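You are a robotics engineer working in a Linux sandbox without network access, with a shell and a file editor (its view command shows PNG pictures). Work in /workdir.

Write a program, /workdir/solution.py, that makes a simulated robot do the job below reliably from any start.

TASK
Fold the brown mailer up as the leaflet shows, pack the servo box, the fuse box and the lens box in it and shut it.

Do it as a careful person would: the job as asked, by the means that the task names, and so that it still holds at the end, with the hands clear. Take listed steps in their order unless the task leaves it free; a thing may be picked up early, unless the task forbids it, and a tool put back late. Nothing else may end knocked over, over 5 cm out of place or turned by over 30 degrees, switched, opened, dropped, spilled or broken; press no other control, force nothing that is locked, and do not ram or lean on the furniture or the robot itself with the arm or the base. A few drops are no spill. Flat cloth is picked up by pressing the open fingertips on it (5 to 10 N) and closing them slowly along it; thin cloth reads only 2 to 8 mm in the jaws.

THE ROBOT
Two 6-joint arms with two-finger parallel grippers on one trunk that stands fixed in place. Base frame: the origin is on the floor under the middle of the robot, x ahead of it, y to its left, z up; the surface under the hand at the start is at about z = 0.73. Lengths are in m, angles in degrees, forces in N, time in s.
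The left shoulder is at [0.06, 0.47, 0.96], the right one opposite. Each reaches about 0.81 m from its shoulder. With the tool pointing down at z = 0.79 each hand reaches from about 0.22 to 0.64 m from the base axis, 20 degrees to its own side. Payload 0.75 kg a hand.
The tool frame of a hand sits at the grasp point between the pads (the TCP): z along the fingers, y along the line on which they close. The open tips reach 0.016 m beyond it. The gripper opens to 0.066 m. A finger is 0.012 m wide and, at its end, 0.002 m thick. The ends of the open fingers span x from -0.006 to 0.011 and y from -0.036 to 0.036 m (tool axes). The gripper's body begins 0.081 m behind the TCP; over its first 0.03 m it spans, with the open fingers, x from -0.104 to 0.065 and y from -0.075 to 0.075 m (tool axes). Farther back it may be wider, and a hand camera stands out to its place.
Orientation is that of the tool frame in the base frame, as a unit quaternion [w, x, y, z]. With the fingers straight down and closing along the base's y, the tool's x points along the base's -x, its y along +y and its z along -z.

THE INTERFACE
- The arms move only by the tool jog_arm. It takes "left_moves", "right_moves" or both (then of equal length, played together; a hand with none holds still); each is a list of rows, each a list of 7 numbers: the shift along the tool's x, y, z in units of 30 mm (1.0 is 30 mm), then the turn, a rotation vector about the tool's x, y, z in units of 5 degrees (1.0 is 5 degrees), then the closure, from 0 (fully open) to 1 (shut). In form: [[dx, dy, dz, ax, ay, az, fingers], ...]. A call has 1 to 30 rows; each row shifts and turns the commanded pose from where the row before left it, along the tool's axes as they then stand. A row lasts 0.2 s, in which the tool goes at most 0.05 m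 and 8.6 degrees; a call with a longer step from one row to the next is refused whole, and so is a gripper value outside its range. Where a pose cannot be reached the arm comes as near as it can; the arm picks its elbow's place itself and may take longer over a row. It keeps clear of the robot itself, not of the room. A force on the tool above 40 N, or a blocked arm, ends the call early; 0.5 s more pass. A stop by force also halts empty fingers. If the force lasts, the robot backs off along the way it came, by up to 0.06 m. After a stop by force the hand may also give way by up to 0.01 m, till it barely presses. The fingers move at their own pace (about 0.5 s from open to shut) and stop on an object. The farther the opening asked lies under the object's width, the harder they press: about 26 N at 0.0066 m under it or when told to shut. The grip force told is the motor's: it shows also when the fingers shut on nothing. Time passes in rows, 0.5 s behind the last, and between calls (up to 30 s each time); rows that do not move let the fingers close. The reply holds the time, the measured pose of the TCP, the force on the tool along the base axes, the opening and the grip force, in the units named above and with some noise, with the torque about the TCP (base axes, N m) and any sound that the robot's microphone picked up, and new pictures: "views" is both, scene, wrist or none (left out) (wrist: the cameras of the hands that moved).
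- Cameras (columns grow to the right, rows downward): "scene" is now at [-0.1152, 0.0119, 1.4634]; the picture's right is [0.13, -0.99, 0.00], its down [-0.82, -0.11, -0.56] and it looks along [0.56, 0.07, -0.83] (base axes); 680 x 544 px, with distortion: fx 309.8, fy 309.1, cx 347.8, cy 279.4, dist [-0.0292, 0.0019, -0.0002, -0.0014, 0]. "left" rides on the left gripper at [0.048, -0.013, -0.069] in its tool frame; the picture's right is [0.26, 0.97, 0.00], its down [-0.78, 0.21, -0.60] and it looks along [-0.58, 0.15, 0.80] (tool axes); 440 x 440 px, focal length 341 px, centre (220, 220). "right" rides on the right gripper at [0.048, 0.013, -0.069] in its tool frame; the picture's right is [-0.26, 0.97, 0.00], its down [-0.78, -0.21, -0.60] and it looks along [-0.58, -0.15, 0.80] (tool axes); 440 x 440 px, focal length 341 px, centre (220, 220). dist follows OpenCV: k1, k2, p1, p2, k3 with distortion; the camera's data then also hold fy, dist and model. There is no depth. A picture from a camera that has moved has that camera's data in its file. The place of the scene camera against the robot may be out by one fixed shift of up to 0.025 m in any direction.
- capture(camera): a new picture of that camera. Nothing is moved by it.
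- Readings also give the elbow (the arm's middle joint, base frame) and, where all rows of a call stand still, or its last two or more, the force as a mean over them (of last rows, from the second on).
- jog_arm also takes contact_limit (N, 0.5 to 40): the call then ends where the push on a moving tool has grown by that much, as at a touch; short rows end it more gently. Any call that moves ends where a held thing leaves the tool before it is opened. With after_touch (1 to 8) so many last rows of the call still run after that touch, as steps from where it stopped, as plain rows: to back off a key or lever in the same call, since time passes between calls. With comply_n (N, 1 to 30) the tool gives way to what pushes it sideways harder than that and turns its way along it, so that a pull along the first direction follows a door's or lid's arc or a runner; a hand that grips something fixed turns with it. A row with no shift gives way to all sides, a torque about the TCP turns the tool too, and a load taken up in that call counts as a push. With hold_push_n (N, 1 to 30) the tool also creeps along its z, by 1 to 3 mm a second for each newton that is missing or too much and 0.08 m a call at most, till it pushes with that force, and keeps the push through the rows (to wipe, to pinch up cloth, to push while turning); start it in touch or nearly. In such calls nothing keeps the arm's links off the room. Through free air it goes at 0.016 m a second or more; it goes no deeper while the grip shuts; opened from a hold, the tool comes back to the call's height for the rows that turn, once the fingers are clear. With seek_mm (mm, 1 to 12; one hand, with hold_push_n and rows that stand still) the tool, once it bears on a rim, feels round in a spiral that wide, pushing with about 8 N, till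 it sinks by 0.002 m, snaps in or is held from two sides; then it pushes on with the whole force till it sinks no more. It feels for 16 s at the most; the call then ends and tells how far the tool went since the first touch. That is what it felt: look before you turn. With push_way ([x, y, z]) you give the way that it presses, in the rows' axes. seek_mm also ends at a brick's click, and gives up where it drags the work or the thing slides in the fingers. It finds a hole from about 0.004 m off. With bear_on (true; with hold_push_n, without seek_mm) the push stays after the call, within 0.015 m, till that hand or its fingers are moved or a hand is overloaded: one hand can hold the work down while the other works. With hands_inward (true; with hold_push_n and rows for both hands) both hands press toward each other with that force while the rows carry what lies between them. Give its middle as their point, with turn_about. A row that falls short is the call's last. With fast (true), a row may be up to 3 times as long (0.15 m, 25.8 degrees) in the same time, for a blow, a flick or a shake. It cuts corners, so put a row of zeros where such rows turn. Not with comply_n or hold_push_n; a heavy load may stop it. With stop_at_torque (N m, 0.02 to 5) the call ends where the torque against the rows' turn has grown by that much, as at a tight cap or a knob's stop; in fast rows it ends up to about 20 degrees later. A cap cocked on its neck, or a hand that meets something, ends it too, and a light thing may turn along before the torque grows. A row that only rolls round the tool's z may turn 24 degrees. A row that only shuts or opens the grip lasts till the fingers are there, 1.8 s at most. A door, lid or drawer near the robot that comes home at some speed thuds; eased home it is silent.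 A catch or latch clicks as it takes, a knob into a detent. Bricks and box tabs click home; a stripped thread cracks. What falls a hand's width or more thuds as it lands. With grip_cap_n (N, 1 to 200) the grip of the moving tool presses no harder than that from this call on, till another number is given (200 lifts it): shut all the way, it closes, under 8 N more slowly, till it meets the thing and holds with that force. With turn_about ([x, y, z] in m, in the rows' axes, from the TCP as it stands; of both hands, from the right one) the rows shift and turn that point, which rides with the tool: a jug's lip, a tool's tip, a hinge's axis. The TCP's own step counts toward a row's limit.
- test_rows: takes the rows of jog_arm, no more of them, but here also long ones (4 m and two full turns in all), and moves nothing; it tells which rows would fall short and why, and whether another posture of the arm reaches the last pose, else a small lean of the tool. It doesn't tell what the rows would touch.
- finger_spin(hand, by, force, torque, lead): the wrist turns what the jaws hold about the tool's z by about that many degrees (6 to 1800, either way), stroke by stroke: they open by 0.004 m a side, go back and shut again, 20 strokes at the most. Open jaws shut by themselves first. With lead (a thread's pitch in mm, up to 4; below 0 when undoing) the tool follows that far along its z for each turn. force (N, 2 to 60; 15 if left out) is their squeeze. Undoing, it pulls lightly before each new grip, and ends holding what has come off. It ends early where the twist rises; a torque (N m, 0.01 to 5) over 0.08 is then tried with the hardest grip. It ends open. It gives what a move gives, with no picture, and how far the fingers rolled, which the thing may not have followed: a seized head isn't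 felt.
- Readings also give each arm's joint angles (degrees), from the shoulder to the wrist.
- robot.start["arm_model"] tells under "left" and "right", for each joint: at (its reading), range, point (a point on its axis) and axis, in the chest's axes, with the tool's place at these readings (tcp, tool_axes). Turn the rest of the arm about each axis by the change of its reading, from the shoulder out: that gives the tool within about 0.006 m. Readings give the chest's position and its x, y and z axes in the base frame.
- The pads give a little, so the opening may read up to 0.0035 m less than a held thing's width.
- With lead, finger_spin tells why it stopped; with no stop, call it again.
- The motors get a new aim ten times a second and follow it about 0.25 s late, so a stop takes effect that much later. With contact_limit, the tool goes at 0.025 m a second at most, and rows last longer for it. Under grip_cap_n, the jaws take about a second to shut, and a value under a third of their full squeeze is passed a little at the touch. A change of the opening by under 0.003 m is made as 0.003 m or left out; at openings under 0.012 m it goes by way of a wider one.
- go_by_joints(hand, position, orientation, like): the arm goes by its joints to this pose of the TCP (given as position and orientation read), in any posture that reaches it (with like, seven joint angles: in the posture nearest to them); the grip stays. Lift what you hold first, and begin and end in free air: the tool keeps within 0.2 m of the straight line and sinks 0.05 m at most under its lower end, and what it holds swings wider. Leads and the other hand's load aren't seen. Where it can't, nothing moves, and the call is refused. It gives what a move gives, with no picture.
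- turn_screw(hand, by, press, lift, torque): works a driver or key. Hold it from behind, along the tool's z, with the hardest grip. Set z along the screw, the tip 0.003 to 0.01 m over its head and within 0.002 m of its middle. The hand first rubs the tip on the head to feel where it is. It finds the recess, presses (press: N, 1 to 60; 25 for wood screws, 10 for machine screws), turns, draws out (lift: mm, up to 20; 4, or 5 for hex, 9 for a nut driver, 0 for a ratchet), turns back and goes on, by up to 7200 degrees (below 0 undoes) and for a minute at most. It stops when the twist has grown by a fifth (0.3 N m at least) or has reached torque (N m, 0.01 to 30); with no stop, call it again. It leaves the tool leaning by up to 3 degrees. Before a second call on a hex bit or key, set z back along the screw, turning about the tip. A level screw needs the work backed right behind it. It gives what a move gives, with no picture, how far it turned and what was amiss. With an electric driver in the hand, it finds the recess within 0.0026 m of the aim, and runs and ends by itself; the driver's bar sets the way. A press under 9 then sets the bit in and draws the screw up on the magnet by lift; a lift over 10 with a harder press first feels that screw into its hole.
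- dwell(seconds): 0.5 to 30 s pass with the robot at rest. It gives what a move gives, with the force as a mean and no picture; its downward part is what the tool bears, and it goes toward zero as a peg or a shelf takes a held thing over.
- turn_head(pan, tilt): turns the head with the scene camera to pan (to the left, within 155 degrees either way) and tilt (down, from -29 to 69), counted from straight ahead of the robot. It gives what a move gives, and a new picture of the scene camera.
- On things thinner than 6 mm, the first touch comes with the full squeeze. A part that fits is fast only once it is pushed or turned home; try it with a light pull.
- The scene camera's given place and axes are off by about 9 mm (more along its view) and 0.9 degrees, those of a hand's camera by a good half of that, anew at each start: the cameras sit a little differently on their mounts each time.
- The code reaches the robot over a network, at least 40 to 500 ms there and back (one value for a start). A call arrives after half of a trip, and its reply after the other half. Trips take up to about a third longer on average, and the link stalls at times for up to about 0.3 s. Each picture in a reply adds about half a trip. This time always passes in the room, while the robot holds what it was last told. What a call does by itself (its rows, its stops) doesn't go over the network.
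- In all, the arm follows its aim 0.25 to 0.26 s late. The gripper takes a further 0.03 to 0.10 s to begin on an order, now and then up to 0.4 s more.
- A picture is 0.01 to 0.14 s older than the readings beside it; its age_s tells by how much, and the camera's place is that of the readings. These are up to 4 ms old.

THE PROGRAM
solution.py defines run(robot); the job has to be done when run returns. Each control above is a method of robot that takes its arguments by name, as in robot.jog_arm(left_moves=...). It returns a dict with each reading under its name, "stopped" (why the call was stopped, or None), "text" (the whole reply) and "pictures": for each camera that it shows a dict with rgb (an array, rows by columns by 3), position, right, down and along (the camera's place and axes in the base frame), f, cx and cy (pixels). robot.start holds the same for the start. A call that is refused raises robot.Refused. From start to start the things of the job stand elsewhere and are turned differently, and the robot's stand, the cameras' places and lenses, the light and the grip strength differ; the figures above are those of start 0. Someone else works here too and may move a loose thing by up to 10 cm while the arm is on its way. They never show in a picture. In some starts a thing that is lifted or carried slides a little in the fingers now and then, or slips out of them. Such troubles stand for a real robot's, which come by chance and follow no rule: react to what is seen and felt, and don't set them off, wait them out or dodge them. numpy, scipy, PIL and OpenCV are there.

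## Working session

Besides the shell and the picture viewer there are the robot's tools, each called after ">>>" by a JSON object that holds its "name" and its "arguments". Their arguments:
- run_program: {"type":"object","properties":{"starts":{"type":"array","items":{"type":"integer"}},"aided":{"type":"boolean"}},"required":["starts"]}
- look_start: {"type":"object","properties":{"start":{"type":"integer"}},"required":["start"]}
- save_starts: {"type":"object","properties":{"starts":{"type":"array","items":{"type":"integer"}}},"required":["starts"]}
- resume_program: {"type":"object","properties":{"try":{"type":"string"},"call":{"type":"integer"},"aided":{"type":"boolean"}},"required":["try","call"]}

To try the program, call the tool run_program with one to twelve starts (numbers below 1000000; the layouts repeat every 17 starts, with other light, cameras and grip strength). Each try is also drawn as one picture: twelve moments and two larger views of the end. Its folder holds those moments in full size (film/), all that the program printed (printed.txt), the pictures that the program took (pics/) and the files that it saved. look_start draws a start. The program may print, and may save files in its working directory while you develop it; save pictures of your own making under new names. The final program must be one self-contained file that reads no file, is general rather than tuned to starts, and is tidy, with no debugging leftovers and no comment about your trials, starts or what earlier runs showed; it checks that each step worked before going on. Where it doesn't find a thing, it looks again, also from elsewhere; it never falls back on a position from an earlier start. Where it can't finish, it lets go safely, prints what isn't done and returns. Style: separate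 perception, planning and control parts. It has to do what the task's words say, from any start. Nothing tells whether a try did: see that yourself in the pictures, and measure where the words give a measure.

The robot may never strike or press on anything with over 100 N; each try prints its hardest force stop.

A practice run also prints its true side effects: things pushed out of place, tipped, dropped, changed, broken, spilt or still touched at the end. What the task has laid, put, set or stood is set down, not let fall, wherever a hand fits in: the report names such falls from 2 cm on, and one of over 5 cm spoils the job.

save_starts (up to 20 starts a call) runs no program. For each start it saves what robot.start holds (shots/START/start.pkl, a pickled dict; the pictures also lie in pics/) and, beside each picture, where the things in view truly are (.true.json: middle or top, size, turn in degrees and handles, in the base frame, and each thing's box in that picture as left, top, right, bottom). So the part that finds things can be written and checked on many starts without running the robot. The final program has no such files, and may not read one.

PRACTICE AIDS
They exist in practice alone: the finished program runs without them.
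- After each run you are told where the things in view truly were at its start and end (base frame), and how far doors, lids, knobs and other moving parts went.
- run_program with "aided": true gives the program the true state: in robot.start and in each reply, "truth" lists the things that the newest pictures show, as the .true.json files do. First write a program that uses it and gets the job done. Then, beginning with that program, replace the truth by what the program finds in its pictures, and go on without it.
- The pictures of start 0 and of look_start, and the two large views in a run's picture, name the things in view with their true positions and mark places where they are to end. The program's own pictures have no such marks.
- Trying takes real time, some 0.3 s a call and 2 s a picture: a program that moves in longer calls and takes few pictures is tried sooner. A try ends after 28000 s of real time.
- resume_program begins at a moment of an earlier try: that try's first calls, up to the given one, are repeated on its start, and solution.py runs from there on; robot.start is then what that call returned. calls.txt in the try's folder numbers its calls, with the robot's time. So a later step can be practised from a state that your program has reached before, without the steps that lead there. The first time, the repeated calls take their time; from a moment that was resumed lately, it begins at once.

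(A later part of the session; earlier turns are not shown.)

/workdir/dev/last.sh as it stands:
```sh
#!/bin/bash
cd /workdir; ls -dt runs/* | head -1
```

```bash
cd /workdir; cut -c1-200 $(dev/last.sh)/log.txt | sed -n '/== cal/,$p'
```

```text
== cal at call 29 M306,60,731,1,t0 
#30 drag l:87,67,11 e1,-3,2 F-5,3,3 w0 M306,60,731,1,t0 
#31 drag l:87,71,8 e1,1,-1 F1,-1,2 w0 M306,60,731,1,t0 
#32 drag l:84,71,7 e-2,1,-2 F-1,1,-2 w0 M306,60,731,1,t0 
#33 drag l:88,68,11 e2,-2,2 F0,0,-4 w0 M306,60,731,1,t0 
#34 drag r:88,-68,12 e2,2,3 F-5,-5,2 w0 M306,60,731,1,t0 
#35 drag r:86,-70,8 e-0,-0,-1 F2,0,3 w0 M306,60,731,1,t0 
#36 drag r:84,-72,6 e-2,-2,-3 F-3,-4,0 w0 M306,60,731,1,t0 
#37 drag r:88,-69,10 e2,1,1 F-0,-0,-3 w0 M306,60,731,1,t0 
#38 drag r:89,-67,11 e3,3,5 F-6,-6,3 w0 M306,60,731,1,t0 
#39 drag l:83,43,11 e2,-1,2 F-5,4,3 w0 r:79,-95,8 e0,1,1 F6,6,-5 w0 M306,60,731,1,t0 
#40 drag l:80,44,10 e1,-1,1 F6,-4,-6 w0 r:79,-96,8 e0,1,1 F4,7,-5 w0 M306,60,731,1,t0 
#41 drag l:80,43,11 e1,-1,2 F-0,0,-3 w0 r:79,-96,8 e1,0,1 F6,5,-4 w0 M306,60,731,1,t0 
#42 drag l:-12,221,176 e1,-1,1 F5,-2,-1 w0 M306,60,731,1,t0 
#43 drag r:-11,-220,177 e2,1,2 F4,3,-1 w0 M306,60,731,1,t0 
#44 drag M306,60,731,1,t0  scene
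== A at call 44 M306,60,731,1,t0 
#45 anchor l:181,38,13 e1,-2,4 F-6,4,3 w0 M306,60,731,1,t0 
#46 anchor l:181,40,10 e1,0,0 F-8,5,2 w0 M306,60,731,1,t0 
#47 anchor l:178,42,6 e-2,2,-3 F2,0,-0 w0 M306,60,731,1,t0 
#48 anchor l:182,38,10 e2,-2,1 F-0,0,-4 w0 M306,60,731,1,t0 
#49 anchor l:183,37,8 e3,-3,3 F-7,4,4 w0 M306,60,731,1,t0 
#50 anchor l:183,37,7 e3,-3,4 F-3,3,4 w0 M306,60,731,1,t0 
#51 anchor l:183,37,6 e3,-3,4 F-5,3,3 w0 M306,60,731,1,t0 
#52 anchor l:183,37,6 e3,-3,5 F-4,3,4 w0 M306,60,731,1,t0 
#53 anchor l:183,37,4 e3,-3,4 F-3,1,3 w0 M306,60,731,1,t0 
#54 anchor l:183,37,4 e3,-3,5 F-5,3,4 w0 M306,60,732,1,t0 
#55 pry r:187,-104,15 e3,2,4 F-11,-11,3 w66 M306,59,731,0,t0 
#56 pry r:183,-107,7 e-1,-1,-4 F11,10,-3 w66 M306,59,731,0,t0 
#57 pry r:185,-105,13 e1,0,3 F13,11,-3 w66 M306,59,732,0,t0 
#58 pry r:185,-104,13 e1,1,3 F-11,-11,2 w66 M306,59,732,0,t0 
#59 pry r:185,-104,13 e1,2,3 F-11,-10,3 w38 M306,59,732,0,t0 
#60 pry6 r:184,-105,7 e-0,1,1 F12,10,-2 w38 M306,59,732,0,t0 
#61 pry12 r:182,-105,10 e-2,0,-1 F12,11,-4 w38 M306,59,732,0,t0 
#62 pry25 r:183,-107,26 e-1,-1,-2 F9,6,-4 w38 M306,59,732,0,t0 
#63 pry38 r:181,-104,42 e-3,0,0 F0,1,1 w38 M306,59,732,0,t0 
#64 pry40 r:184,-92,35 e0,0,1 F-8,-4,4 w38 M307,59,732,0,t0 
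#65 pry40 l:-10,219,178 e1,-1,2 F4,-2,-2 w0 M306,59,731,0,t0 
#66 pry40 M306,59,731,0,t0  scene
== W at call 66 M306,59,731,0,t0 
#67 anchor l:-17,150,140 e12,105,131 F-4,4,0 w0 M306,59,731,0,t0 
#68 anchor l:-29,42,11 e1,-2,2 F-2,6,1 w0 M306,59,731,0,t0 
#69 anchor l:-30,44,9 e-0,-1,-0 F0,-1,3 w0 M306,59,731,0,t0 
#70 anchor l:-31,46,4 e-1,0,1 F-2,3,6 w0 M306,59,731,0,t0 
#71 anchor l:-31,45,4 e-1,0,5 F-6,10,14 w0 M306,59,731,0,t0 
#72 back32 r:138,-97,100 e-2,-1,-2 F7,4,-4 w38 M306,59,731,0,t0 
#73 back60 r:79,-100,129 e-2,-0,-2 F6,4,-3 w38 M306,59,731,0,t0 
#74 back92 r:7,-106,124 e-1,-1,-2 F5,5,-4 w38 M306,59,731,0,t0 
#75 back40 r:123,-97,114 e-1,0,1 F-6,-5,2 w38 M307,58,731,0,t0 
#76 back40 r:124,-145,147 e-0,-1,-2 F6,5,-4 w38 M307,58,731,1,t0 
#77 back40 M307,58,731,1,t0  scene
== B1 at call 77 M307,58,731,1,t0 
```

```bash
cd /workdir; ls; ls src dev runs; wc -l src/*.py dev/*.py; cat src/a_geom.py src/b_model.py
```

```text
__pycache__
dev
pics
runs
shots
solution.py
src
start0
dev:
base.py
cal0.py
cal1.py
cal2.py
cal3.py
e1.py
e2.py
f1.py
hook.py
kin.py
kin0.py
last.sh
lib.py
lib0.py
lib1.py
maps.py
mk.py
mk.sh
mont.py
opt.py
plot.py
x0.py
x1.py
x2.py

runs:
002_start7
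003_start0
004_start16
005_start4
006_start4
007_start4
008_start1
008_start4
009_start4
010_start4
011_start4
012_start4
013_start4
014_start4
015_start4
015_start6
016_start4
017_start4
018_start4
019_start4
019_start9
020_start4

src:
a_geom.py
b_model.py
c_belief.py
k_control.py
m_plan.py
  129 src/a_geom.py
   99 src/b_model.py
  262 src/c_belief.py
  161 src/k_control.py
   61 src/m_plan.py
   20 dev/base.py
   18 dev/cal0.py
   74 dev/cal1.py
   26 dev/cal2.py
   37 dev/cal3.py
   36 dev/e1.py
   25 dev/e2.py
   20 dev/f1.py
   70 dev/hook.py
   18 dev/kin.py
   27 dev/kin0.py
   31 dev/lib.py
   86 dev/lib0.py
   45 dev/lib1.py
   16 dev/maps.py
   10 dev/mk.py
   13 dev/mont.py
   37 dev/opt.py
   13 dev/plot.py
   74 dev/x0.py
   12 dev/x1.py
   16 dev/x2.py
 1436 total
from collections import namedtuple

import cv2
import numpy as np
from scipy.ndimage import map_coordinates
from scipy.spatial import ConvexHull, cKDTree
from scipy.spatial.transform import Rotation

# ----------------------------------------------------------------------------
# Geometry and arm kinematics
# ----------------------------------------------------------------------------

MM = 0.001
TABLE = 0.73
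X, Y, Z = np.eye(3)
DOWN = np.diag([-1.0, 1.0, -1.0])
SIDE = {"left": 1, "right": -1}
OTHER = {"left": "right", "right": "left"}


class Failure(Exception):
    """A step that cannot be completed."""


def vec(*values):
    return np.array(values, float)


def turn(axis, angle):
    """Rotation matrix about a unit axis (radians)."""
    k = np.array([[0, -axis[2], axis[1]], [axis[2], 0, -axis[0]], [-axis[1], axis[0], 0]])
    return np.eye(3) + np.sin(angle) * k + (1 - np.cos(angle)) * k @ k


def rot(axis, degrees):
    return turn(axis, np.radians(degrees))


def from_rotvec(v):
    angle = np.linalg.norm(v)
    return turn(v / angle, angle) if angle > 1e-12 else np.eye(3)


def to_rotvec(matrix):
    return Rotation.from_matrix(matrix).as_rotvec()


def wrap(angle, period=2 * np.pi):
    return (angle + period / 2) % period - period / 2


SHOULDER = {"left": vec(0.06, 0.47, 0.96), "right": vec(0.06, -0.47, 0.96)}
UPPER_ARM, UPPER_ARM_SKEW = np.hypot(0.05955, 0.3), np.arctan2(0.05955, 0.3)
FOREARM, WRIST_TO_TCP = 0.3, 0.1997
FLANGE = np.array([[0, 0, 1.0], [0, 1, 0], [-1, 0, 0]])


def chain(hand, q):
    """Tool position, tool axes, and a point and the axis of each joint."""
    shoulder, waist = SHOULDER[hand], turn(Z, q[0])
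    elbow = shoulder + waist @ turn(Y, q[1] + UPPER_ARM_SKEW) @ (UPPER_ARM * Z)
    forearm = waist @ turn(Y, q[1] + q[2] - np.pi / 2)
    wrist = elbow + FOREARM * forearm[:, 0]
    rolled = forearm @ turn(X, q[3])
    axes = rolled @ turn(Y, q[4]) @ turn(X, q[5]) @ FLANGE
    points = np.array([shoulder, shoulder, elbow, wrist, wrist, wrist])
    directions = np.array([Z, waist[:, 1], waist[:, 1], forearm[:, 0], rolled[:, 1], axes[:, 2]])
    return wrist + WRIST_TO_TCP * axes[:, 2], axes, points, directions


def inverse_kinematics(hand, position, axes, near):
    """The joint angles nearest to `near` that give this tool pose, or None."""
    d = position - WRIST_TO_TCP * axes[:, 2] - SHOULDER[hand]
    cosine = (d @ d - UPPER_ARM ** 2 - FOREARM ** 2) / (2 * UPPER_ARM * FOREARM)
    if abs(cosine) > 1:
        return None
    bend, waist = np.arccos(cosine), np.arctan2(d[1], d[0])
    shoulder = (np.arctan2(np.hypot(d[0], d[1]), d[2]) - UPPER_ARM_SKEW
                - np.arctan2(FOREARM * np.sin(bend), UPPER_ARM + FOREARM * cosine))
    elbow = bend + UPPER_ARM_SKEW
    m = (turn(Z, waist) @ turn(Y, shoulder + elbow - np.pi / 2)).T @ axes @ FLANGE.T
    roll, pitch, spin = np.arctan2(m[1, 0], -m[2, 0]), np.arccos(np.clip(m[0, 0], -1, 1)), np.arctan2(m[0, 1], m[0, 2])
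    options = [near + wrap(vec(waist, shoulder, elbow, *wrist) - near)
               for wrist in ((roll, pitch, spin), (roll + np.pi, -pitch, spin + np.pi))]
    return min(options, key=lambda q: np.abs(q - near).sum())


def read_pose(reply, hand):
    w, x, y, z = reply[hand + "_orientation"]
    return vec(*reply[hand + "_position"]), Rotation.from_quat([x, y, z, w]).as_matrix()


def read_joints(reply, hand):
    """Joint angles as the motors read them, refined by the finer reading of the tool's pose."""
    j, s = np.radians(reply[hand + "_joint angles"]), -SIDE[hand]
    coarse = vec(s * j[0], j[1], j[3], s * j[4], j[5], s * j[6])
    fine = inverse_kinematics(hand, *read_pose(reply, hand), coarse)
    return coarse if fine is None else fine


def box_corners(low, high):
    return np.array([(x, y, z) for x in (low[0], high[0]) for y in (low[1], high[1]) for z in (low[2], high[2])]) * MM


def surface_points(corners, spacing):
    """Points spread over the convex hull of some corners."""
    points = []
    for a, b, c in corners[ConvexHull(corners).simplices]:
        n = int(np.ceil(max(np.linalg.norm(d) for d in (b - a, c - a, c - b)) / spacing))
        points += [a + (b - a) * i / n + (c - a) * j / n for i in range(n + 1) for j in range(n + 1 - i)]
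    points = np.vstack([corners, points])
    return points[np.union1d(np.unique(np.round(points / spacing), axis=0, return_index=True)[1], range(len(corners)))]


# The hand, as convex solids in the tool frame. A finger's y counts from the inner face of its tip.
TIP = vec(1.5, 0, 17) * MM
FULL_OPENING = 0.066
FINGER = np.vstack([box_corners((x0, y0, z), (x1, y1, z))[::2] for z, x0, x1, y0, y1 in (
    (17, -4, 7.5, 0, 1.5), (-33, -19, 23, 5, 25), (-52, -26, 32, 7, 28), (-72, -17, 20, 8, 28))])
HAND_BODY = [box_corners((-20, -75, -95), (22, 75, -71)), box_corners((-42, -22, -130), (32, 22, -92)),
             box_corners((-36, -36, -215), (36, 36, -130)), box_corners((-104, -24, -134), (-42, 24, -92)),
             box_corners((43, -25, -89), (65, 25, -68))]
FINGER_POINTS = surface_points(FINGER, 3 * MM)
BODY_POINTS = np.vstack([surface_points(part, 8 * MM) for part in HAND_BODY])


def both_fingers(points, opening):
    return [(points + Y * opening / 2) * (1, s, 1) for s in (1, -1)]


# ----------------------------------------------------------------------------
# The mailer: a tree of rigid panels. Its frame stands on the table under the
# middle of the floor, with u toward the lid, v to the left and z up.
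# ----------------------------------------------------------------------------

CARD = 3 * MM


class Panel:
    """One panel as it lies in the flat blank; a positive fold lifts it off the table."""

    def __init__(self, parent, hinge, outward, outline):
        self.parent = parent
        self.hinge = vec(hinge[0] * MM, hinge[1] * MM, CARD / 2)
        self.outward = vec(*outward, 0)
        self.axis = np.cross(self.outward, Z)
        self.outline = np.array([(u * MM, v * MM, CARD / 2) for u, v in outline])


def mirrored(half):
    return half + [(u, -v) for u, v in reversed(half)]


def make_panels():
    panels = {
        "floor": Panel(None, (0, 0), (1, 0), mirrored([(-56.5, 93), (56.5, 93)])),
        "front": Panel("floor", (-56.5, 0), (-1, 0),
                       mirrored([(-106, 4), (-110, 9.5), (-115.7, 11.5), (-115.7, 89.7), (-56.5, 89.7)])),
        "back": Panel("floor", (56.5, 0), (1, 0), mirrored([(56.5, 89.7), (115.8, 89.7)])),
        "lid": Panel("back", (115.8, 0), (1, 0), mirrored([(115.8, 82), (225.5, 82)])),
        "tuck": Panel("lid", (225.5, 0), (1, 0),
                      mirrored([(225.5, 78), (260.3, 78), (269, 74.7), (275.3, 68.7), (279.3, 60)])),
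    }
    ear = [(60.4, 89.7), (60.4, 137), (64.5, 141.5), (98.6, 141.5), (112.3, 116.6), (114.6, 89.7)]
    wing = [(118.8, 82), (121.7, 95), (128.3, 104.8), (137.6, 114), (147.9, 122), (165.5, 132.4),
            (202.4, 132.4), (220.3, 82)]
    inner = [(-54, 159), (-51.3, 216), (-41, 216), (-39, 219), (-20, 219), (-18, 216)]
    inner += [(-u, v) for u, v in reversed(inner)]
    for side, s in SIDE.items():
        for name, parent, v, outline in (
                ("front ear", "front", 89.7, [(-u, v) for u, v in ear]),
                ("back ear", "back", 89.7, ear),
                ("wing", "lid", 82, wing),
                ("outer", "floor", 93, [(-58, 93), (-58, 152.3), (58, 152.3), (58, 93)]),
                ("top", side + " outer", 152.3, [(-54.3, 152.3), (-54, 159), (54, 159), (54.3, 152.3)]),
                ("inner", side + " top", 159, inner)):
            panels[f"{side} {name}"] = Panel(parent, (0, s * v), (0, s), [(a, s * b) for a, b in outline])
    return panels


PANELS = make_panels()
HINGES = list(PANELS)[1:]


def lineage(name):
    """The hinges between the floor and this panel."""
    return [] if name == "floor" else lineage(PANELS[name].parent) + [name]


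def panel_frames(origin, axes, folds):
    """For each panel the rotation and shift that take its flat coordinates to the base frame."""
    frames = {"floor": (axes, origin)}
    for name in HINGES:
        panel = PANELS[name]
        rotation, shift = frames[panel.parent]
        folded = rotation @ turn(panel.axis, folds[name])
        frames[name] = folded, shift + (rotation - folded) @ panel.hinge
    return frames


def inside_outline(outline, points):
    """Which points lie within a polygon (first two coordinates)."""
    a, b = outline[:, None, :2], np.roll(outline, -1, 0)[:, None, :2]
    u, v = points[..., 0], points[..., 1]
    crosses = (a[..., 1] > v) != (b[..., 1] > v)
    along = (v - a[..., 1]) / np.where(crosses, b[..., 1] - a[..., 1], 1)
    return (crosses & (u < a[..., 0] + along * (b[..., 0] - a[..., 0]))).sum(0) % 2 == 1


def rim_samples(spacing=4 * MM):
    """Points along the cut edges: panel, flat place, outward normal, and free room beyond."""
    samples = []
    for name, panel in PANELS.items():
        for a, b in zip(panel.outline, np.roll(panel.outline, -1, 0)):
            length = np.linalg.norm(b - a)
            if length < 6 * MM:
                continue
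            normal = np.cross((b - a) / length, Z)
            if inside_outline(panel.outline, ((a + b) / 2 + 0.3 * MM * normal)[None])[0]:
                normal = -normal
            count = int(length / spacing)
            samples += [(name, a + (b - a) * (k + 1) / (count + 1), normal) for k in range(count)]
    names, points, normals = (np.array(column) for column in zip(*samples))
    covered = [np.any([inside_outline(p.outline, points + reach * normals) for p in PANELS.values()], 0)
               for reach in (0.5 * MM, 4 * MM)]
    keep = ~covered[0]
    return names[keep], points[keep], normals[keep], ~covered[1][keep]
```

```bash
cd /workdir; cat src/k_control.py src/m_plan.py
```

```text
# ----------------------------------------------------------------------------
# Control
# ----------------------------------------------------------------------------

Pose = namedtuple("Pose", "position axes grip")
SAG_PER_METRE = np.radians([0, 2.65, 2.9, 2.7, 3.6, 0])
UNLOADED_PLAY = np.radians([0.3, 0.17, 0.27, 0.13, 0.13, 0.2])


def at_tip(point, axes, grip=1.0, finger=0):
    """The pose that puts a fingertip at a point; finger is +1 or -1 along the tool's y, 0 for between."""
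    return Pose(point - axes @ (TIP + Y * finger * FULL_OPENING / 2 * (1 - grip)), axes, grip)


def blend(a, b, share):
    swing = from_rotvec(share * to_rotvec(a.axes.T @ b.axes))
    return Pose(a.position + share * (b.position - a.position), a.axes @ swing, b.grip)


def steps_between(a, b, step, step_angle):
    angle = np.degrees(np.linalg.norm(to_rotvec(a.axes.T @ b.axes)))
    return max(1, int(np.ceil(max(np.linalg.norm(b.position - a.position) / step, angle / step_angle) - 1e-6)))


def subdivide(paths, step, step_angle):
    """The paths of one or two hands, cut together into short steps; their first poses are left out."""
    length = max(len(path) for path in paths.values())
    paths = {hand: path + path[-1:] * (length - len(path)) for hand, path in paths.items()}
    fine = {hand: [] for hand in paths}
    for k in range(1, length):
        count = max(steps_between(path[k - 1], path[k], step, step_angle) for path in paths.values())
        for hand, path in paths.items():
            fine[hand] += [blend(path[k - 1], path[k], (i + 1) / count) for i in range(count)]
    return fine


def jog_row(a, b):
    shift = a.axes.T @ (b.position - a.position) / 0.03
    swing = np.degrees(to_rotvec(a.axes.T @ b.axes)) / 5
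    return [float(value) for value in (*shift, *swing, b.grip)]


class Arm:
    """What an arm was last told: the true pose wanted, and the command that makes up for its errors."""

    def __init__(self, hand, goal, command, joints):
        self.hand, self.goal, self.command, self.joints = hand, goal, command, joints
        self.slack, self.trim = np.zeros(6), np.zeros(6)

    def command_for(self, pose, zeros):
        true = inverse_kinematics(self.hand, pose.position, pose.axes, self.joints + zeros)
        if true is None:
            raise Failure(f"the {self.hand} arm cannot reach {np.round(pose.position, 3)}")
        joints = true - zeros + self.trim
        tool, axes, pivots, directions = chain(self.hand, joints)
        sag = SAG_PER_METRE * (directions * np.cross(tool - 0.12 * axes[:, 2] - pivots, -Z)).sum(1)
        play = UNLOADED_PLAY + 0.42 * np.abs(sag)
        self.slack = np.clip(self.slack + 6 * (joints - self.joints), -play, play)
        self.joints, self.goal = joints, pose
        return Pose(*chain(self.hand, joints + self.slack - sag)[:2], pose.grip)


class Rig:
    """Moves the hands in true coordinates, with the calibration held in the belief."""

    def __init__(self, robot):
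        self.robot, self.reply, self.belief, self.arms = robot, robot.start, Belief(), {}
        for hand in SIDE:
            self.resync(hand, 0.0)

    def call(self, name, **arguments):
        reply = getattr(self.robot, name)(**arguments)
        self.reply = {**self.reply, "pictures": {}, **reply}
        return self.reply

    def resync(self, hand, grip, command=None):
        """Takes the arm's command to be its measured pose, as it is after a stop."""
        command = command or Pose(*read_pose(self.reply, hand), grip)
        self.arms[hand] = Arm(hand, self.pose(hand, grip), command, read_joints(self.reply, hand))

    def pose(self, hand, grip=None):
        tool = self.belief.arm(hand, read_joints(self.reply, hand))[:2]
        return Pose(*tool, self.arms[hand].goal.grip if grip is None else grip)

    def goal(self, hand):
        return self.arms[hand].goal

    def opening(self, hand):
        return self.reply[hand + "_gripper_width"]

    def tip(self, hand, finger=0):
        position, axes, _ = self.pose(hand)
        return position + axes @ (TIP + Y * finger * self.opening(hand) / 2)

    def lag(self, hand):
        return self.pose(hand).position - self.goal(hand).position

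    def jump(self, hand, pose):
        """Goes by the joints to a pose in free air; the command is then known exactly."""
        x, y, z, w = Rotation.from_matrix(pose.axes).as_quat()
        self.call("go_by_joints", hand=hand, position=[float(c) for c in pose.position],
                  orientation=[float(c) for c in (w, x, y, z)])
        grip = self.goal(hand).grip
        self.resync(hand, grip, pose._replace(grip=grip))

    def move(self, paths, step=0.03, step_angle=6.5, hold=0):
        """Moves one or both hands along straight lines through poses; False if the move was cut short."""
        wanted = subdivide({h: [self.goal(h)] + list(path) for h, path in paths.items()}, step, step_angle)
        commands = {h: [self.arms[h].command] + [self.arms[h].command_for(p, self.belief.x[ZEROS[h]]) for p in path]
                    for h, path in wanted.items()}
        commands = {h: [self.arms[h].command] + path + path[-1:] * hold
                    for h, path in subdivide(commands, 0.048, 8.4).items()}
        for first in range(0, len(commands[next(iter(paths))]) - 1, 30):
            parts = {hand: path[first:first + 31] for hand, path in commands.items()}
            reply = self.call("jog_arm", **{hand + "_moves": [jog_row(a, b) for a, b in zip(part, part[1:])]
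                                            for hand, part in parts.items()})
            for hand, part in parts.items():
                self.arms[hand].command = part[-1]
            if reply["stopped"] or "short" in reply["text"]:
                for hand, part in parts.items():
                    self.resync(hand, part[-1].grip)
                return False
        return True

    def go(self, hand, *poses, **options):
        return self.move({hand: poses}, **options)

    def shift(self, hand, by, **options):
        goal = self.goal(hand)
        return self.go(hand, goal._replace(position=goal.position + by), **options)

    def grip(self, hand, grip, hold=2):
        return self.go(hand, self.goal(hand)._replace(grip=grip), hold=hold)

    def settle(self, *hands, within=0.8 * MM):
        """Works off what the free hands trail behind their goals."""
        for _ in range(3):
            late = [hand for hand in hands if np.linalg.norm(self.lag(hand)) > within]
            if not late:
                return
            for hand in late:
                arm = self.arms[hand]
                error = arm.joints - arm.trim - read_joints(self.reply, hand)
                arm.trim = np.clip(arm.trim + 0.8 * error, -0.03, 0.03)
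            self.move({hand: [self.goal(hand)] for hand in late})

    def land(self, hands, press):
        """Lowers hands that hover over something until their goals lie `press` under where they rest."""
        for _ in range(8):
            missing = {hand: press - self.lag(hand)[2] for hand in hands}
            paths = {hand: [self.goal(hand)._replace(position=self.goal(hand).position - Z * (gap + 0.3 * MM))]
                     for hand, gap in missing.items() if gap > 0.4 * MM}
            if not paths:
                return
            self.move(paths, step=3 * MM)
        raise Failure("a hand found nothing to rest on")

    def view(self, camera):
        return View(camera, self.call("capture", camera=camera))


# ----------------------------------------------------------------------------
# Planning
# ----------------------------------------------------------------------------

def attitude(hand, lean, pitch=0, spin=0):
    """Tool axes in the mailer's frame, from fingers down and closing along v.

    The hand leans toward its own side and pitches toward the lid; a spin of 90 degrees
    turns its camera toward its own side.
    """
    s = SIDE[hand]
    return rot(Y, pitch) @ rot(X, -s * lean) @ rot(Z, -s * spin) @ DOWN


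def finger_cloud(pose, finger=0):
    plus, minus = both_fingers(FINGER_POINTS, FULL_OPENING * (1 - pose.grip))
    return pose.position + {1: plus, -1: minus, 0: np.vstack([plus, minus])}[finger] @ pose.axes.T


def body_cloud(pose):
    return pose.position + BODY_POINTS @ pose.axes.T


def distance_map(outline):
    """Distance (m) from an outline on a millimetre grid, with the grid's corner."""
    corner = outline[:, :2].min(0) - 40 * MM
    cells = (outline[:, 1::-1] - corner[::-1]) / MM
    outside = np.ones(tuple(np.ceil(cells.max(0)[::-1]).astype(int) + 41), np.uint8)
    cv2.fillPoly(outside, [np.round(cells).astype(np.int32)], 0)
    return cv2.distanceTransform(outside, cv2.DIST_L2, 5) * MM, corner


PANEL_DISTANCE = {name: distance_map(panel.outline) for name, panel in PANELS.items()}


def beside_panel(name, flat):
    """How far points in flat coordinates lie beside a panel's outline (40 mm at most)."""
    distance, corner = PANEL_DISTANCE[name]
    cells = np.clip(np.round((flat[:, :2] - corner) / MM).astype(int), 0, np.array(distance.shape) - 1)
    return distance[cells[:, 0], cells[:, 1]]


def panel_gap(frames, name, points):
    flat = (points - frames[name][1]) @ frames[name][0]
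    return np.hypot(beside_panel(name, flat), flat[:, 2] - CARD / 2).min() - CARD / 2


def pushing_pose(belief, hinge, angle, spot, axes, grip=1.0, finger=0, panel=None, folds=None):
    """The pose whose fingers hold a hinge at an angle by bearing on a panel's outer face.

    The fingertip is near `spot` (flat u, v in mm); where the finger's flank would meet the panel first,
    the hand stands back by that much.
    """
    panel = panel or hinge
    rotation, shift = belief.frames({**(folds or {}), hinge: angle})[panel]
    pose = at_tip(rotation @ vec(*spot, 0) * MM + shift, axes, grip, finger)
    flat = (finger_cloud(pose, finger) - shift) @ rotation
    intrusion = flat[beside_panel(panel, flat) < 1.5 * MM, 2].max(initial=0)
    return pose._replace(position=pose.position - intrusion * rotation[:, 2])
```

```bash
cd /workdir; cat dev/mk.py dev/hook.py dev/x0.py dev/x1.py dev/last.sh dev/mont.py
```

```text
#!/usr/bin/env python3
"""mk.py experiment.py [run stage]: src + hook + experiment -> solution.py"""
import sys,glob,zlib,base64,pickle,py_compile
src=''.join(open(f).read() for f in sorted(glob.glob('/workdir/src/[a-y]_*.py')))
state=''
if len(sys.argv)>2:
    d=sorted(glob.glob('/workdir/runs/'+sys.argv[2]+'*'))[0]; raw=open(f'{d}/state_{sys.argv[3]}.pkl','rb').read(); state=base64.b64encode(zlib.compress(raw)).decode()
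    print('resume',d.split('/')[-1],'call',pickle.loads(raw)['calls'])
open('/workdir/solution.py','w').write(src+f'\nSTATE="{state}"\n'+open('/workdir/dev/hook.py').read()+''.join(open('/workdir/dev/'+f).read() for f in sys.argv[1].split(',')))
py_compile.compile('/workdir/solution.py',doraise=True)

import pickle, base64, zlib, time as _time
np.set_printoptions(precision=1, suppress=True, linewidth=200)
LOG = open('log.txt', 'w')
_print = print
def print(*a):
    LOG.write(' '.join(str(x) for x in a) + '\n'); LOG.flush()
def fmt(v, n=0): return ','.join(f'{x:.{n}f}' for x in v)
TRUE_NAME = {'front': 'front wall', 'back': 'back wall', 'lid': 'lid', 'tuck': 'tuck flap'}
for _s in SIDE:
    TRUE_NAME.update({_s + ' front ear': _s + ' front ear', _s + ' back ear': _s + ' back ear', _s + ' wing': _s + ' lid wing',
                      _s + ' outer': _s + ' outer wall', _s + ' top': _s + ' wall top', _s + ' inner': _s + ' inner wall'})
def short(n): return ''.join(w[0] for w in n.split())
class Dev:
    calls = 0; truth = {}; seen = set(); log = []; verbose = True; tag = ''
def absorb(r):
    Dev.seen = set()
    for t in r.get('truth', []):
        n = t['name'].replace('brown mailer ', ''); Dev.truth[n] = t; Dev.seen.add(n)
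def true_folds(seen=False): return {n: Dev.truth[t]['now'] for n, t in TRUE_NAME.items() if t in Dev.truth and (not seen or t in Dev.seen)}
def true_text():
    m = Dev.truth.get('brown mailer')
    if not m: return ''
    return f"M{fmt(1000*vec(*m['centre']))},{m['yaw']+90:.0f},t{m['tilt']:.0f} " + ' '.join(f"{short(n)}={a:.0f}" for n, a in true_folds(True).items() if abs(a) > 0.9)
_call = Rig.call
def call(self, name, **kw):
    r = _call(self, name, **kw); Dev.calls += 1; absorb(r)
    hands = [h for h in SIDE if h + '_moves' in kw]
    Dev.log.append(dict(n=Dev.calls, name=name, reply={k: v for k, v in r.items() if k not in ('truth',)}, truth=dict(Dev.truth), seen=set(Dev.seen), x=self.belief.x.copy(), cov=self.belief.cov.copy() if name == 'capture' else None,
                        arms={h: (self.arms[h].joints.copy(), self.arms[h].slack.copy(), self.arms[h].trim.copy()) for h in hands}, tag=Dev.tag))
    extra = [l[:110] for l in r['text'].split('\n') if not l.startswith(('time', 'left_', 'right_', 'chest', 'head pan', 'left joints allow', 'right joints allow')) and 'stops so far' not in l]
    if name == 'capture': extra = [kw['camera']]
    out = f"#{Dev.calls} {Dev.tag}"
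    for h in hands:
        out += f" {h[0]}:{fmt(1000*self.belief.axes.T@(self.tip(h)-self.belief.origin))} e{fmt(1000*self.lag(h))} F{fmt(r[h+'_contact_force'])} w{1000*self.opening(h):.0f}"
    if Dev.verbose or (extra and name != 'capture'): print(out, true_text(), *extra)
    return r
Rig.call = call
def cheat(rig, pose=True):
    b = rig.belief
    for n, a in true_folds().items(): b.reset(FOLD[n], np.radians(a), 1e-4)
    if pose:
        m = Dev.truth['brown mailer']; src = [vec(0, 0)]; dst = [vec(*m['centre'][:2])]
        fr = panel_frames(np.zeros(3), np.eye(3), {n: b.x[k] for n, k in FOLD.items()})
        piv = {'front': (-56.5, 0), 'back': (56.5, 0), 'left outer': (0, 93), 'right outer': (0, -93)}
        for n, p in piv.items():
            if TRUE_NAME[n] in Dev.seen: src.append(vec(*p) * MM); dst.append(vec(*Dev.truth[TRUE_NAME[n]]['pivot'][:2]))
        src, dst = np.array(src), np.array(dst); a, c = src - src.mean(0), dst - dst.mean(0); y0 = np.radians(m['yaw'] + 90)
        yaw = np.arctan2((a[:, 0] * c[:, 1] - a[:, 1] * c[:, 0]).sum() + 0.004 * np.sin(y0), (a * c).sum() + 0.004 * np.cos(y0))
        return vec(*(dst.mean(0) - turn(Z, yaw)[:2, :2] @ src.mean(0)), yaw)
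def sync(rig):
    rig.belief.reset(POSE, cheat(rig), (0.5 * MM, 0.5 * MM, 0.005))
def checkpoint(rig, name, extra=None):
    arms = {h: dict(a.__dict__, goal=tuple(a.goal), command=tuple(a.command)) for h, a in rig.arms.items()}
    pickle.dump(dict(calls=Dev.calls, truth=Dev.truth, x=rig.belief.x, cov=rig.belief.cov, arms=arms, extra=extra), open(f'state_{name}.pkl', 'wb'))
    print(f'== {name} at call {Dev.calls}', true_text())
def begin(robot):
    rig = Rig(robot); extra = None
    if STATE:
        s = pickle.loads(zlib.decompress(base64.b64decode(STATE)))
        Dev.calls, Dev.truth, rig.belief.x, rig.belief.cov, extra = s['calls'], s['truth'], s['x'], s['cov'], s['extra']
        for h, a in s['arms'].items(): rig.arms[h].__dict__.update(a, goal=Pose(*a['goal']), command=Pose(*a['command']))
    absorb(robot.start)
    return rig, extra
def run(robot):
    rig, extra = begin(robot)
    try: main(rig, extra)
    except Exception:
        import traceback; print(traceback.format_exc()); _print('FAILED')
    pickle.dump(Dev.log, open('log.pkl', 'wb'))
def tool(hand, lean, pitch=0, spin=0):
    """lean: top toward own side; pitch: top toward +x; spin 90: camera toward own side"""
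    s = SIDE[hand]
    return rot(Y, pitch) @ rot(X, -s * lean) @ rot(Z, -s * spin) @ DOWN
def look_pose(hand, target, distance, axes, grip=0.0):
    s = SIDE[hand]
    return Pose(target - axes @ (vec(0.048, -s * 0.013, -0.069) + distance * vec(-0.58, s * 0.15, 0.80)), axes, grip)
def home(hand): return Pose(vec(0.33, SIDE[hand] * 0.30, 0.96), DOWN, 0.0)
def calibrate(rig):
    for h in SIDE: rig.jump(h, home(h))
    v = rig.view('scene'); b = rig.belief
    p, s = match_blank(b, v, np.radians(np.arange(-180, 180, 3)))
    b.reset(POSE, p, (0.05, 0.05, 0.3)); b, n = fit_blank(b, v)
    t = cheat(rig); H = np.eye(55)[:3]; K = b.cov @ H.T @ np.linalg.inv(H @ b.cov @ H.T + np.diag([0.0004, 0.0004, 0.004]) ** 2)
    b.x += K @ (t - b.x[:3]); b.cov = b.cov - K @ H @ b.cov; rig.belief = b
    for h, s in SIDE.items():
        for lean, pitch, spin, aim, dist in ((15, 20, 0, (120, 30), 0.3), (35, 0, -20, (130, 60), 0.2), (5, 0, 40, (40, 70), 0.26), (0, 0, 90, (60, 40), 0.3), (5, -15, 150, (30, 100), 0.24), (0, -20, 100, (140, 90), 0.18)):
            rig.go(h, look_pose(h, rig.belief.point(aim[0], s * aim[1], 0), dist, tool(h, lean, pitch, spin)), hold=1)
            v = rig.view(h); b = rig.belief
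            p, sc = match_blank(b, v, b.x[2] + np.radians(np.arange(-12, 13, 3)))
            b2, n = fit_blank(b, v, p if b.spread(ZEROS[h]).max() > 0.015 else None)
            if n > 60: rig.belief = b2
            print(h, round(float(sc), 2), n, fmt(np.degrees(rig.belief.x[ZEROS[h]]), 1), fmt(1000 * rig.belief.x[MOUNT[h]], 1), fmt(1000 * rig.belief.spread(MOUNT[h]), 1))
        rig.go(h, home(h))

def T(t): Dev.tag = t
def ready(rig, hand, axes, grip):
    return Pose(rig.belief.point(-10, SIDE[hand] * 230, 190), axes, grip)
def approach(rig, hand, pose, back=0.06):
    up = pose._replace(position=pose.position - back * pose.axes[:, 2] + Z * 0.02)
    rig.go(hand, ready(rig, hand, pose.axes, pose.grip), up, pose); rig.settle(hand)
def retire(rig, hand, back=0.06):
    pose = rig.goal(hand); up = pose._replace(position=pose.position - back * pose.axes[:, 2] + Z * 0.02)
    rig.go(hand, pose._replace(position=pose.position + Z * 0.01), up, ready(rig, hand, pose.axes, pose.grip))
def anchor(rig, hand, u, v, lean, pitch, spin, press=5 * MM):
    b = rig.belief; T('anchor')
    approach(rig, hand, at_tip(b.point(u, SIDE[hand] * v, 9), b.axes @ attitude(hand, lean, pitch, spin)))
    rig.land([hand], press); sync(rig)
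def drag(rig, x, y, yaw=0):
    b = rig.belief; T('drag')
    for h, s in SIDE.items(): approach(rig, h, at_tip(b.point(86, s * 70, 9), attitude(h, 30, 5, 0)))
    rig.land(list(SIDE), 3 * MM)
    start = b.x[:3].copy(); end = vec(x, y, np.radians(yaw)); paths = {}
    for h, s in SIDE.items():
        g = rig.goal(h); loc = vec(86, s * 70, 0) * MM
        at = lambda p: vec(*p[:2], 0) + turn(Z, p[2]) @ loc
        paths[h] = [g._replace(position=g.position + at(start + (end - start) * t) - at(start)) for t in np.linspace(0.2, 1, 5)]
    rig.move(paths, step=0.008)
    want = {h: paths[h][-1].position for h in SIDE}
    for _ in range(2):
        rig.move({h: [rig.goal(h)._replace(position=rig.goal(h).position + (want[h] - rig.pose(h).position) * (1, 1, 0))] for h in SIDE}, step=0.004)
    for h in SIDE: retire(rig, h)
    rig.view('scene'); sync(rig)
def pry_pose(b, hinge, panel, spot, angle, axes, grip, finger, overlap, squeeze):
    R, t = b.frames({hinge: angle})[panel]; out = R @ PANELS[hinge].outward
    face = axes @ vec(0, -finger * 0.105, 0.995)
    edge = R @ vec(*spot, 0.5) * MM + t
    down = face if face @ R[:, 2] < 0 else -out
    return at_tip(edge + overlap * MM * down - squeeze * MM * out, axes, grip, finger)
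def pry(rig, hand, hinge, panel, spot, finger, att, table):
    """table rows: angle, tilt, overlap, squeeze"""
    b = rig.belief; T('pry'); out = b.axes @ PANELS[hinge].outward
    axes = b.axes @ att(table[0][1])
    approach(rig, hand, at_tip(b.point(*spot, 6) + 6 * MM * out, axes, 0.0, finger))
    rig.land([hand], 2.5 * MM)
    g = 14.0 / 33; rig.grip(hand, g); b = b.copy()
    table = np.array(table, float)
    for a0, a1 in zip(table[:-1, 0], table[1:, 0]):
        path = []
        for a in np.linspace(a0, a1, int(abs(a1 - a0) / 4) + 2)[1:]:
            tilt, o, c = [np.interp(a, table[:, 0], table[:, k]) for k in (1, 2, 3)]
            path.append(pry_pose(b, hinge, panel, spot, a, b.axes @ att(tilt), g, finger, o, c))
        T(f'pry{a1:.0f}'); rig.go(hand, *path, step=0.005)
    return g
def main(rig, extra):
    calibrate(rig); sync(rig); checkpoint(rig,'cal')
    drag(rig, 0.30, 0.035); checkpoint(rig, 'A')
    anchor(rig, 'left', 180, 40, 35, 0, 0)
    g = pry(rig, 'right', 'right wing', 'right wing', (184, -132.4), -1, lambda t: attitude('right', t, 0, 0), [(0, 8, 3, 8), (6, 10, 3, 7), (12, 14, 3, 7), (25, 35, 2, 6), (38, 50, 4, 3), (40, 52, 22, 0)])
    retire(rig, 'left'); rig.view('scene'); sync(rig); checkpoint(rig, 'W')
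    anchor(rig, 'left', -30, 45, 5, 0, 170)
    b = rig.belief
    for angles in ((8, 16, 24, 32), (40, 50, 60), (70, 80, 92), (80, 65, 50, 40)):
        T(f'back{angles[-1]}')
        rig.go('right', *[pushing_pose(b, 'back', a, (184, -110), b.axes @ attitude('right', 52, 0, 0.9 * a), g, -1, 'right wing', {'lid': min(a, 10), 'right wing': 33}) for a in angles], step=0.012)
    rig.shift('right', -0.06 * rig.goal('right').axes[:, 2]); rig.view('scene'); checkpoint(rig, 'B1')
#!/bin/bash
cd /workdir; ls -dt runs/* | head -1
import sys
from PIL import Image, ImageDraw
def mont(files,out,cols=3,scale=1.0):
    ims=[Image.open(f).convert('RGB') for f in files]
    ims=[i.resize((int(i.width*scale),int(i.height*scale)),Image.LANCZOS) for i in ims]
    w=max(i.width for i in ims);h=max(i.height for i in ims)
    W=Image.new('RGB',(w*cols,h*((len(ims)+cols-1)//cols)))
    for k,i in enumerate(ims):
        ImageDraw.Draw(i).text((3,3),files[k].split('/')[-1],fill=(255,255,0))
        W.paste(i,((k%cols)*w,(k//cols)*h))
    W.save(out)
if __name__=='__main__':
    mont(sys.argv[4:],sys.argv[1],int(sys.argv[2]),float(sys.argv[3]))
```

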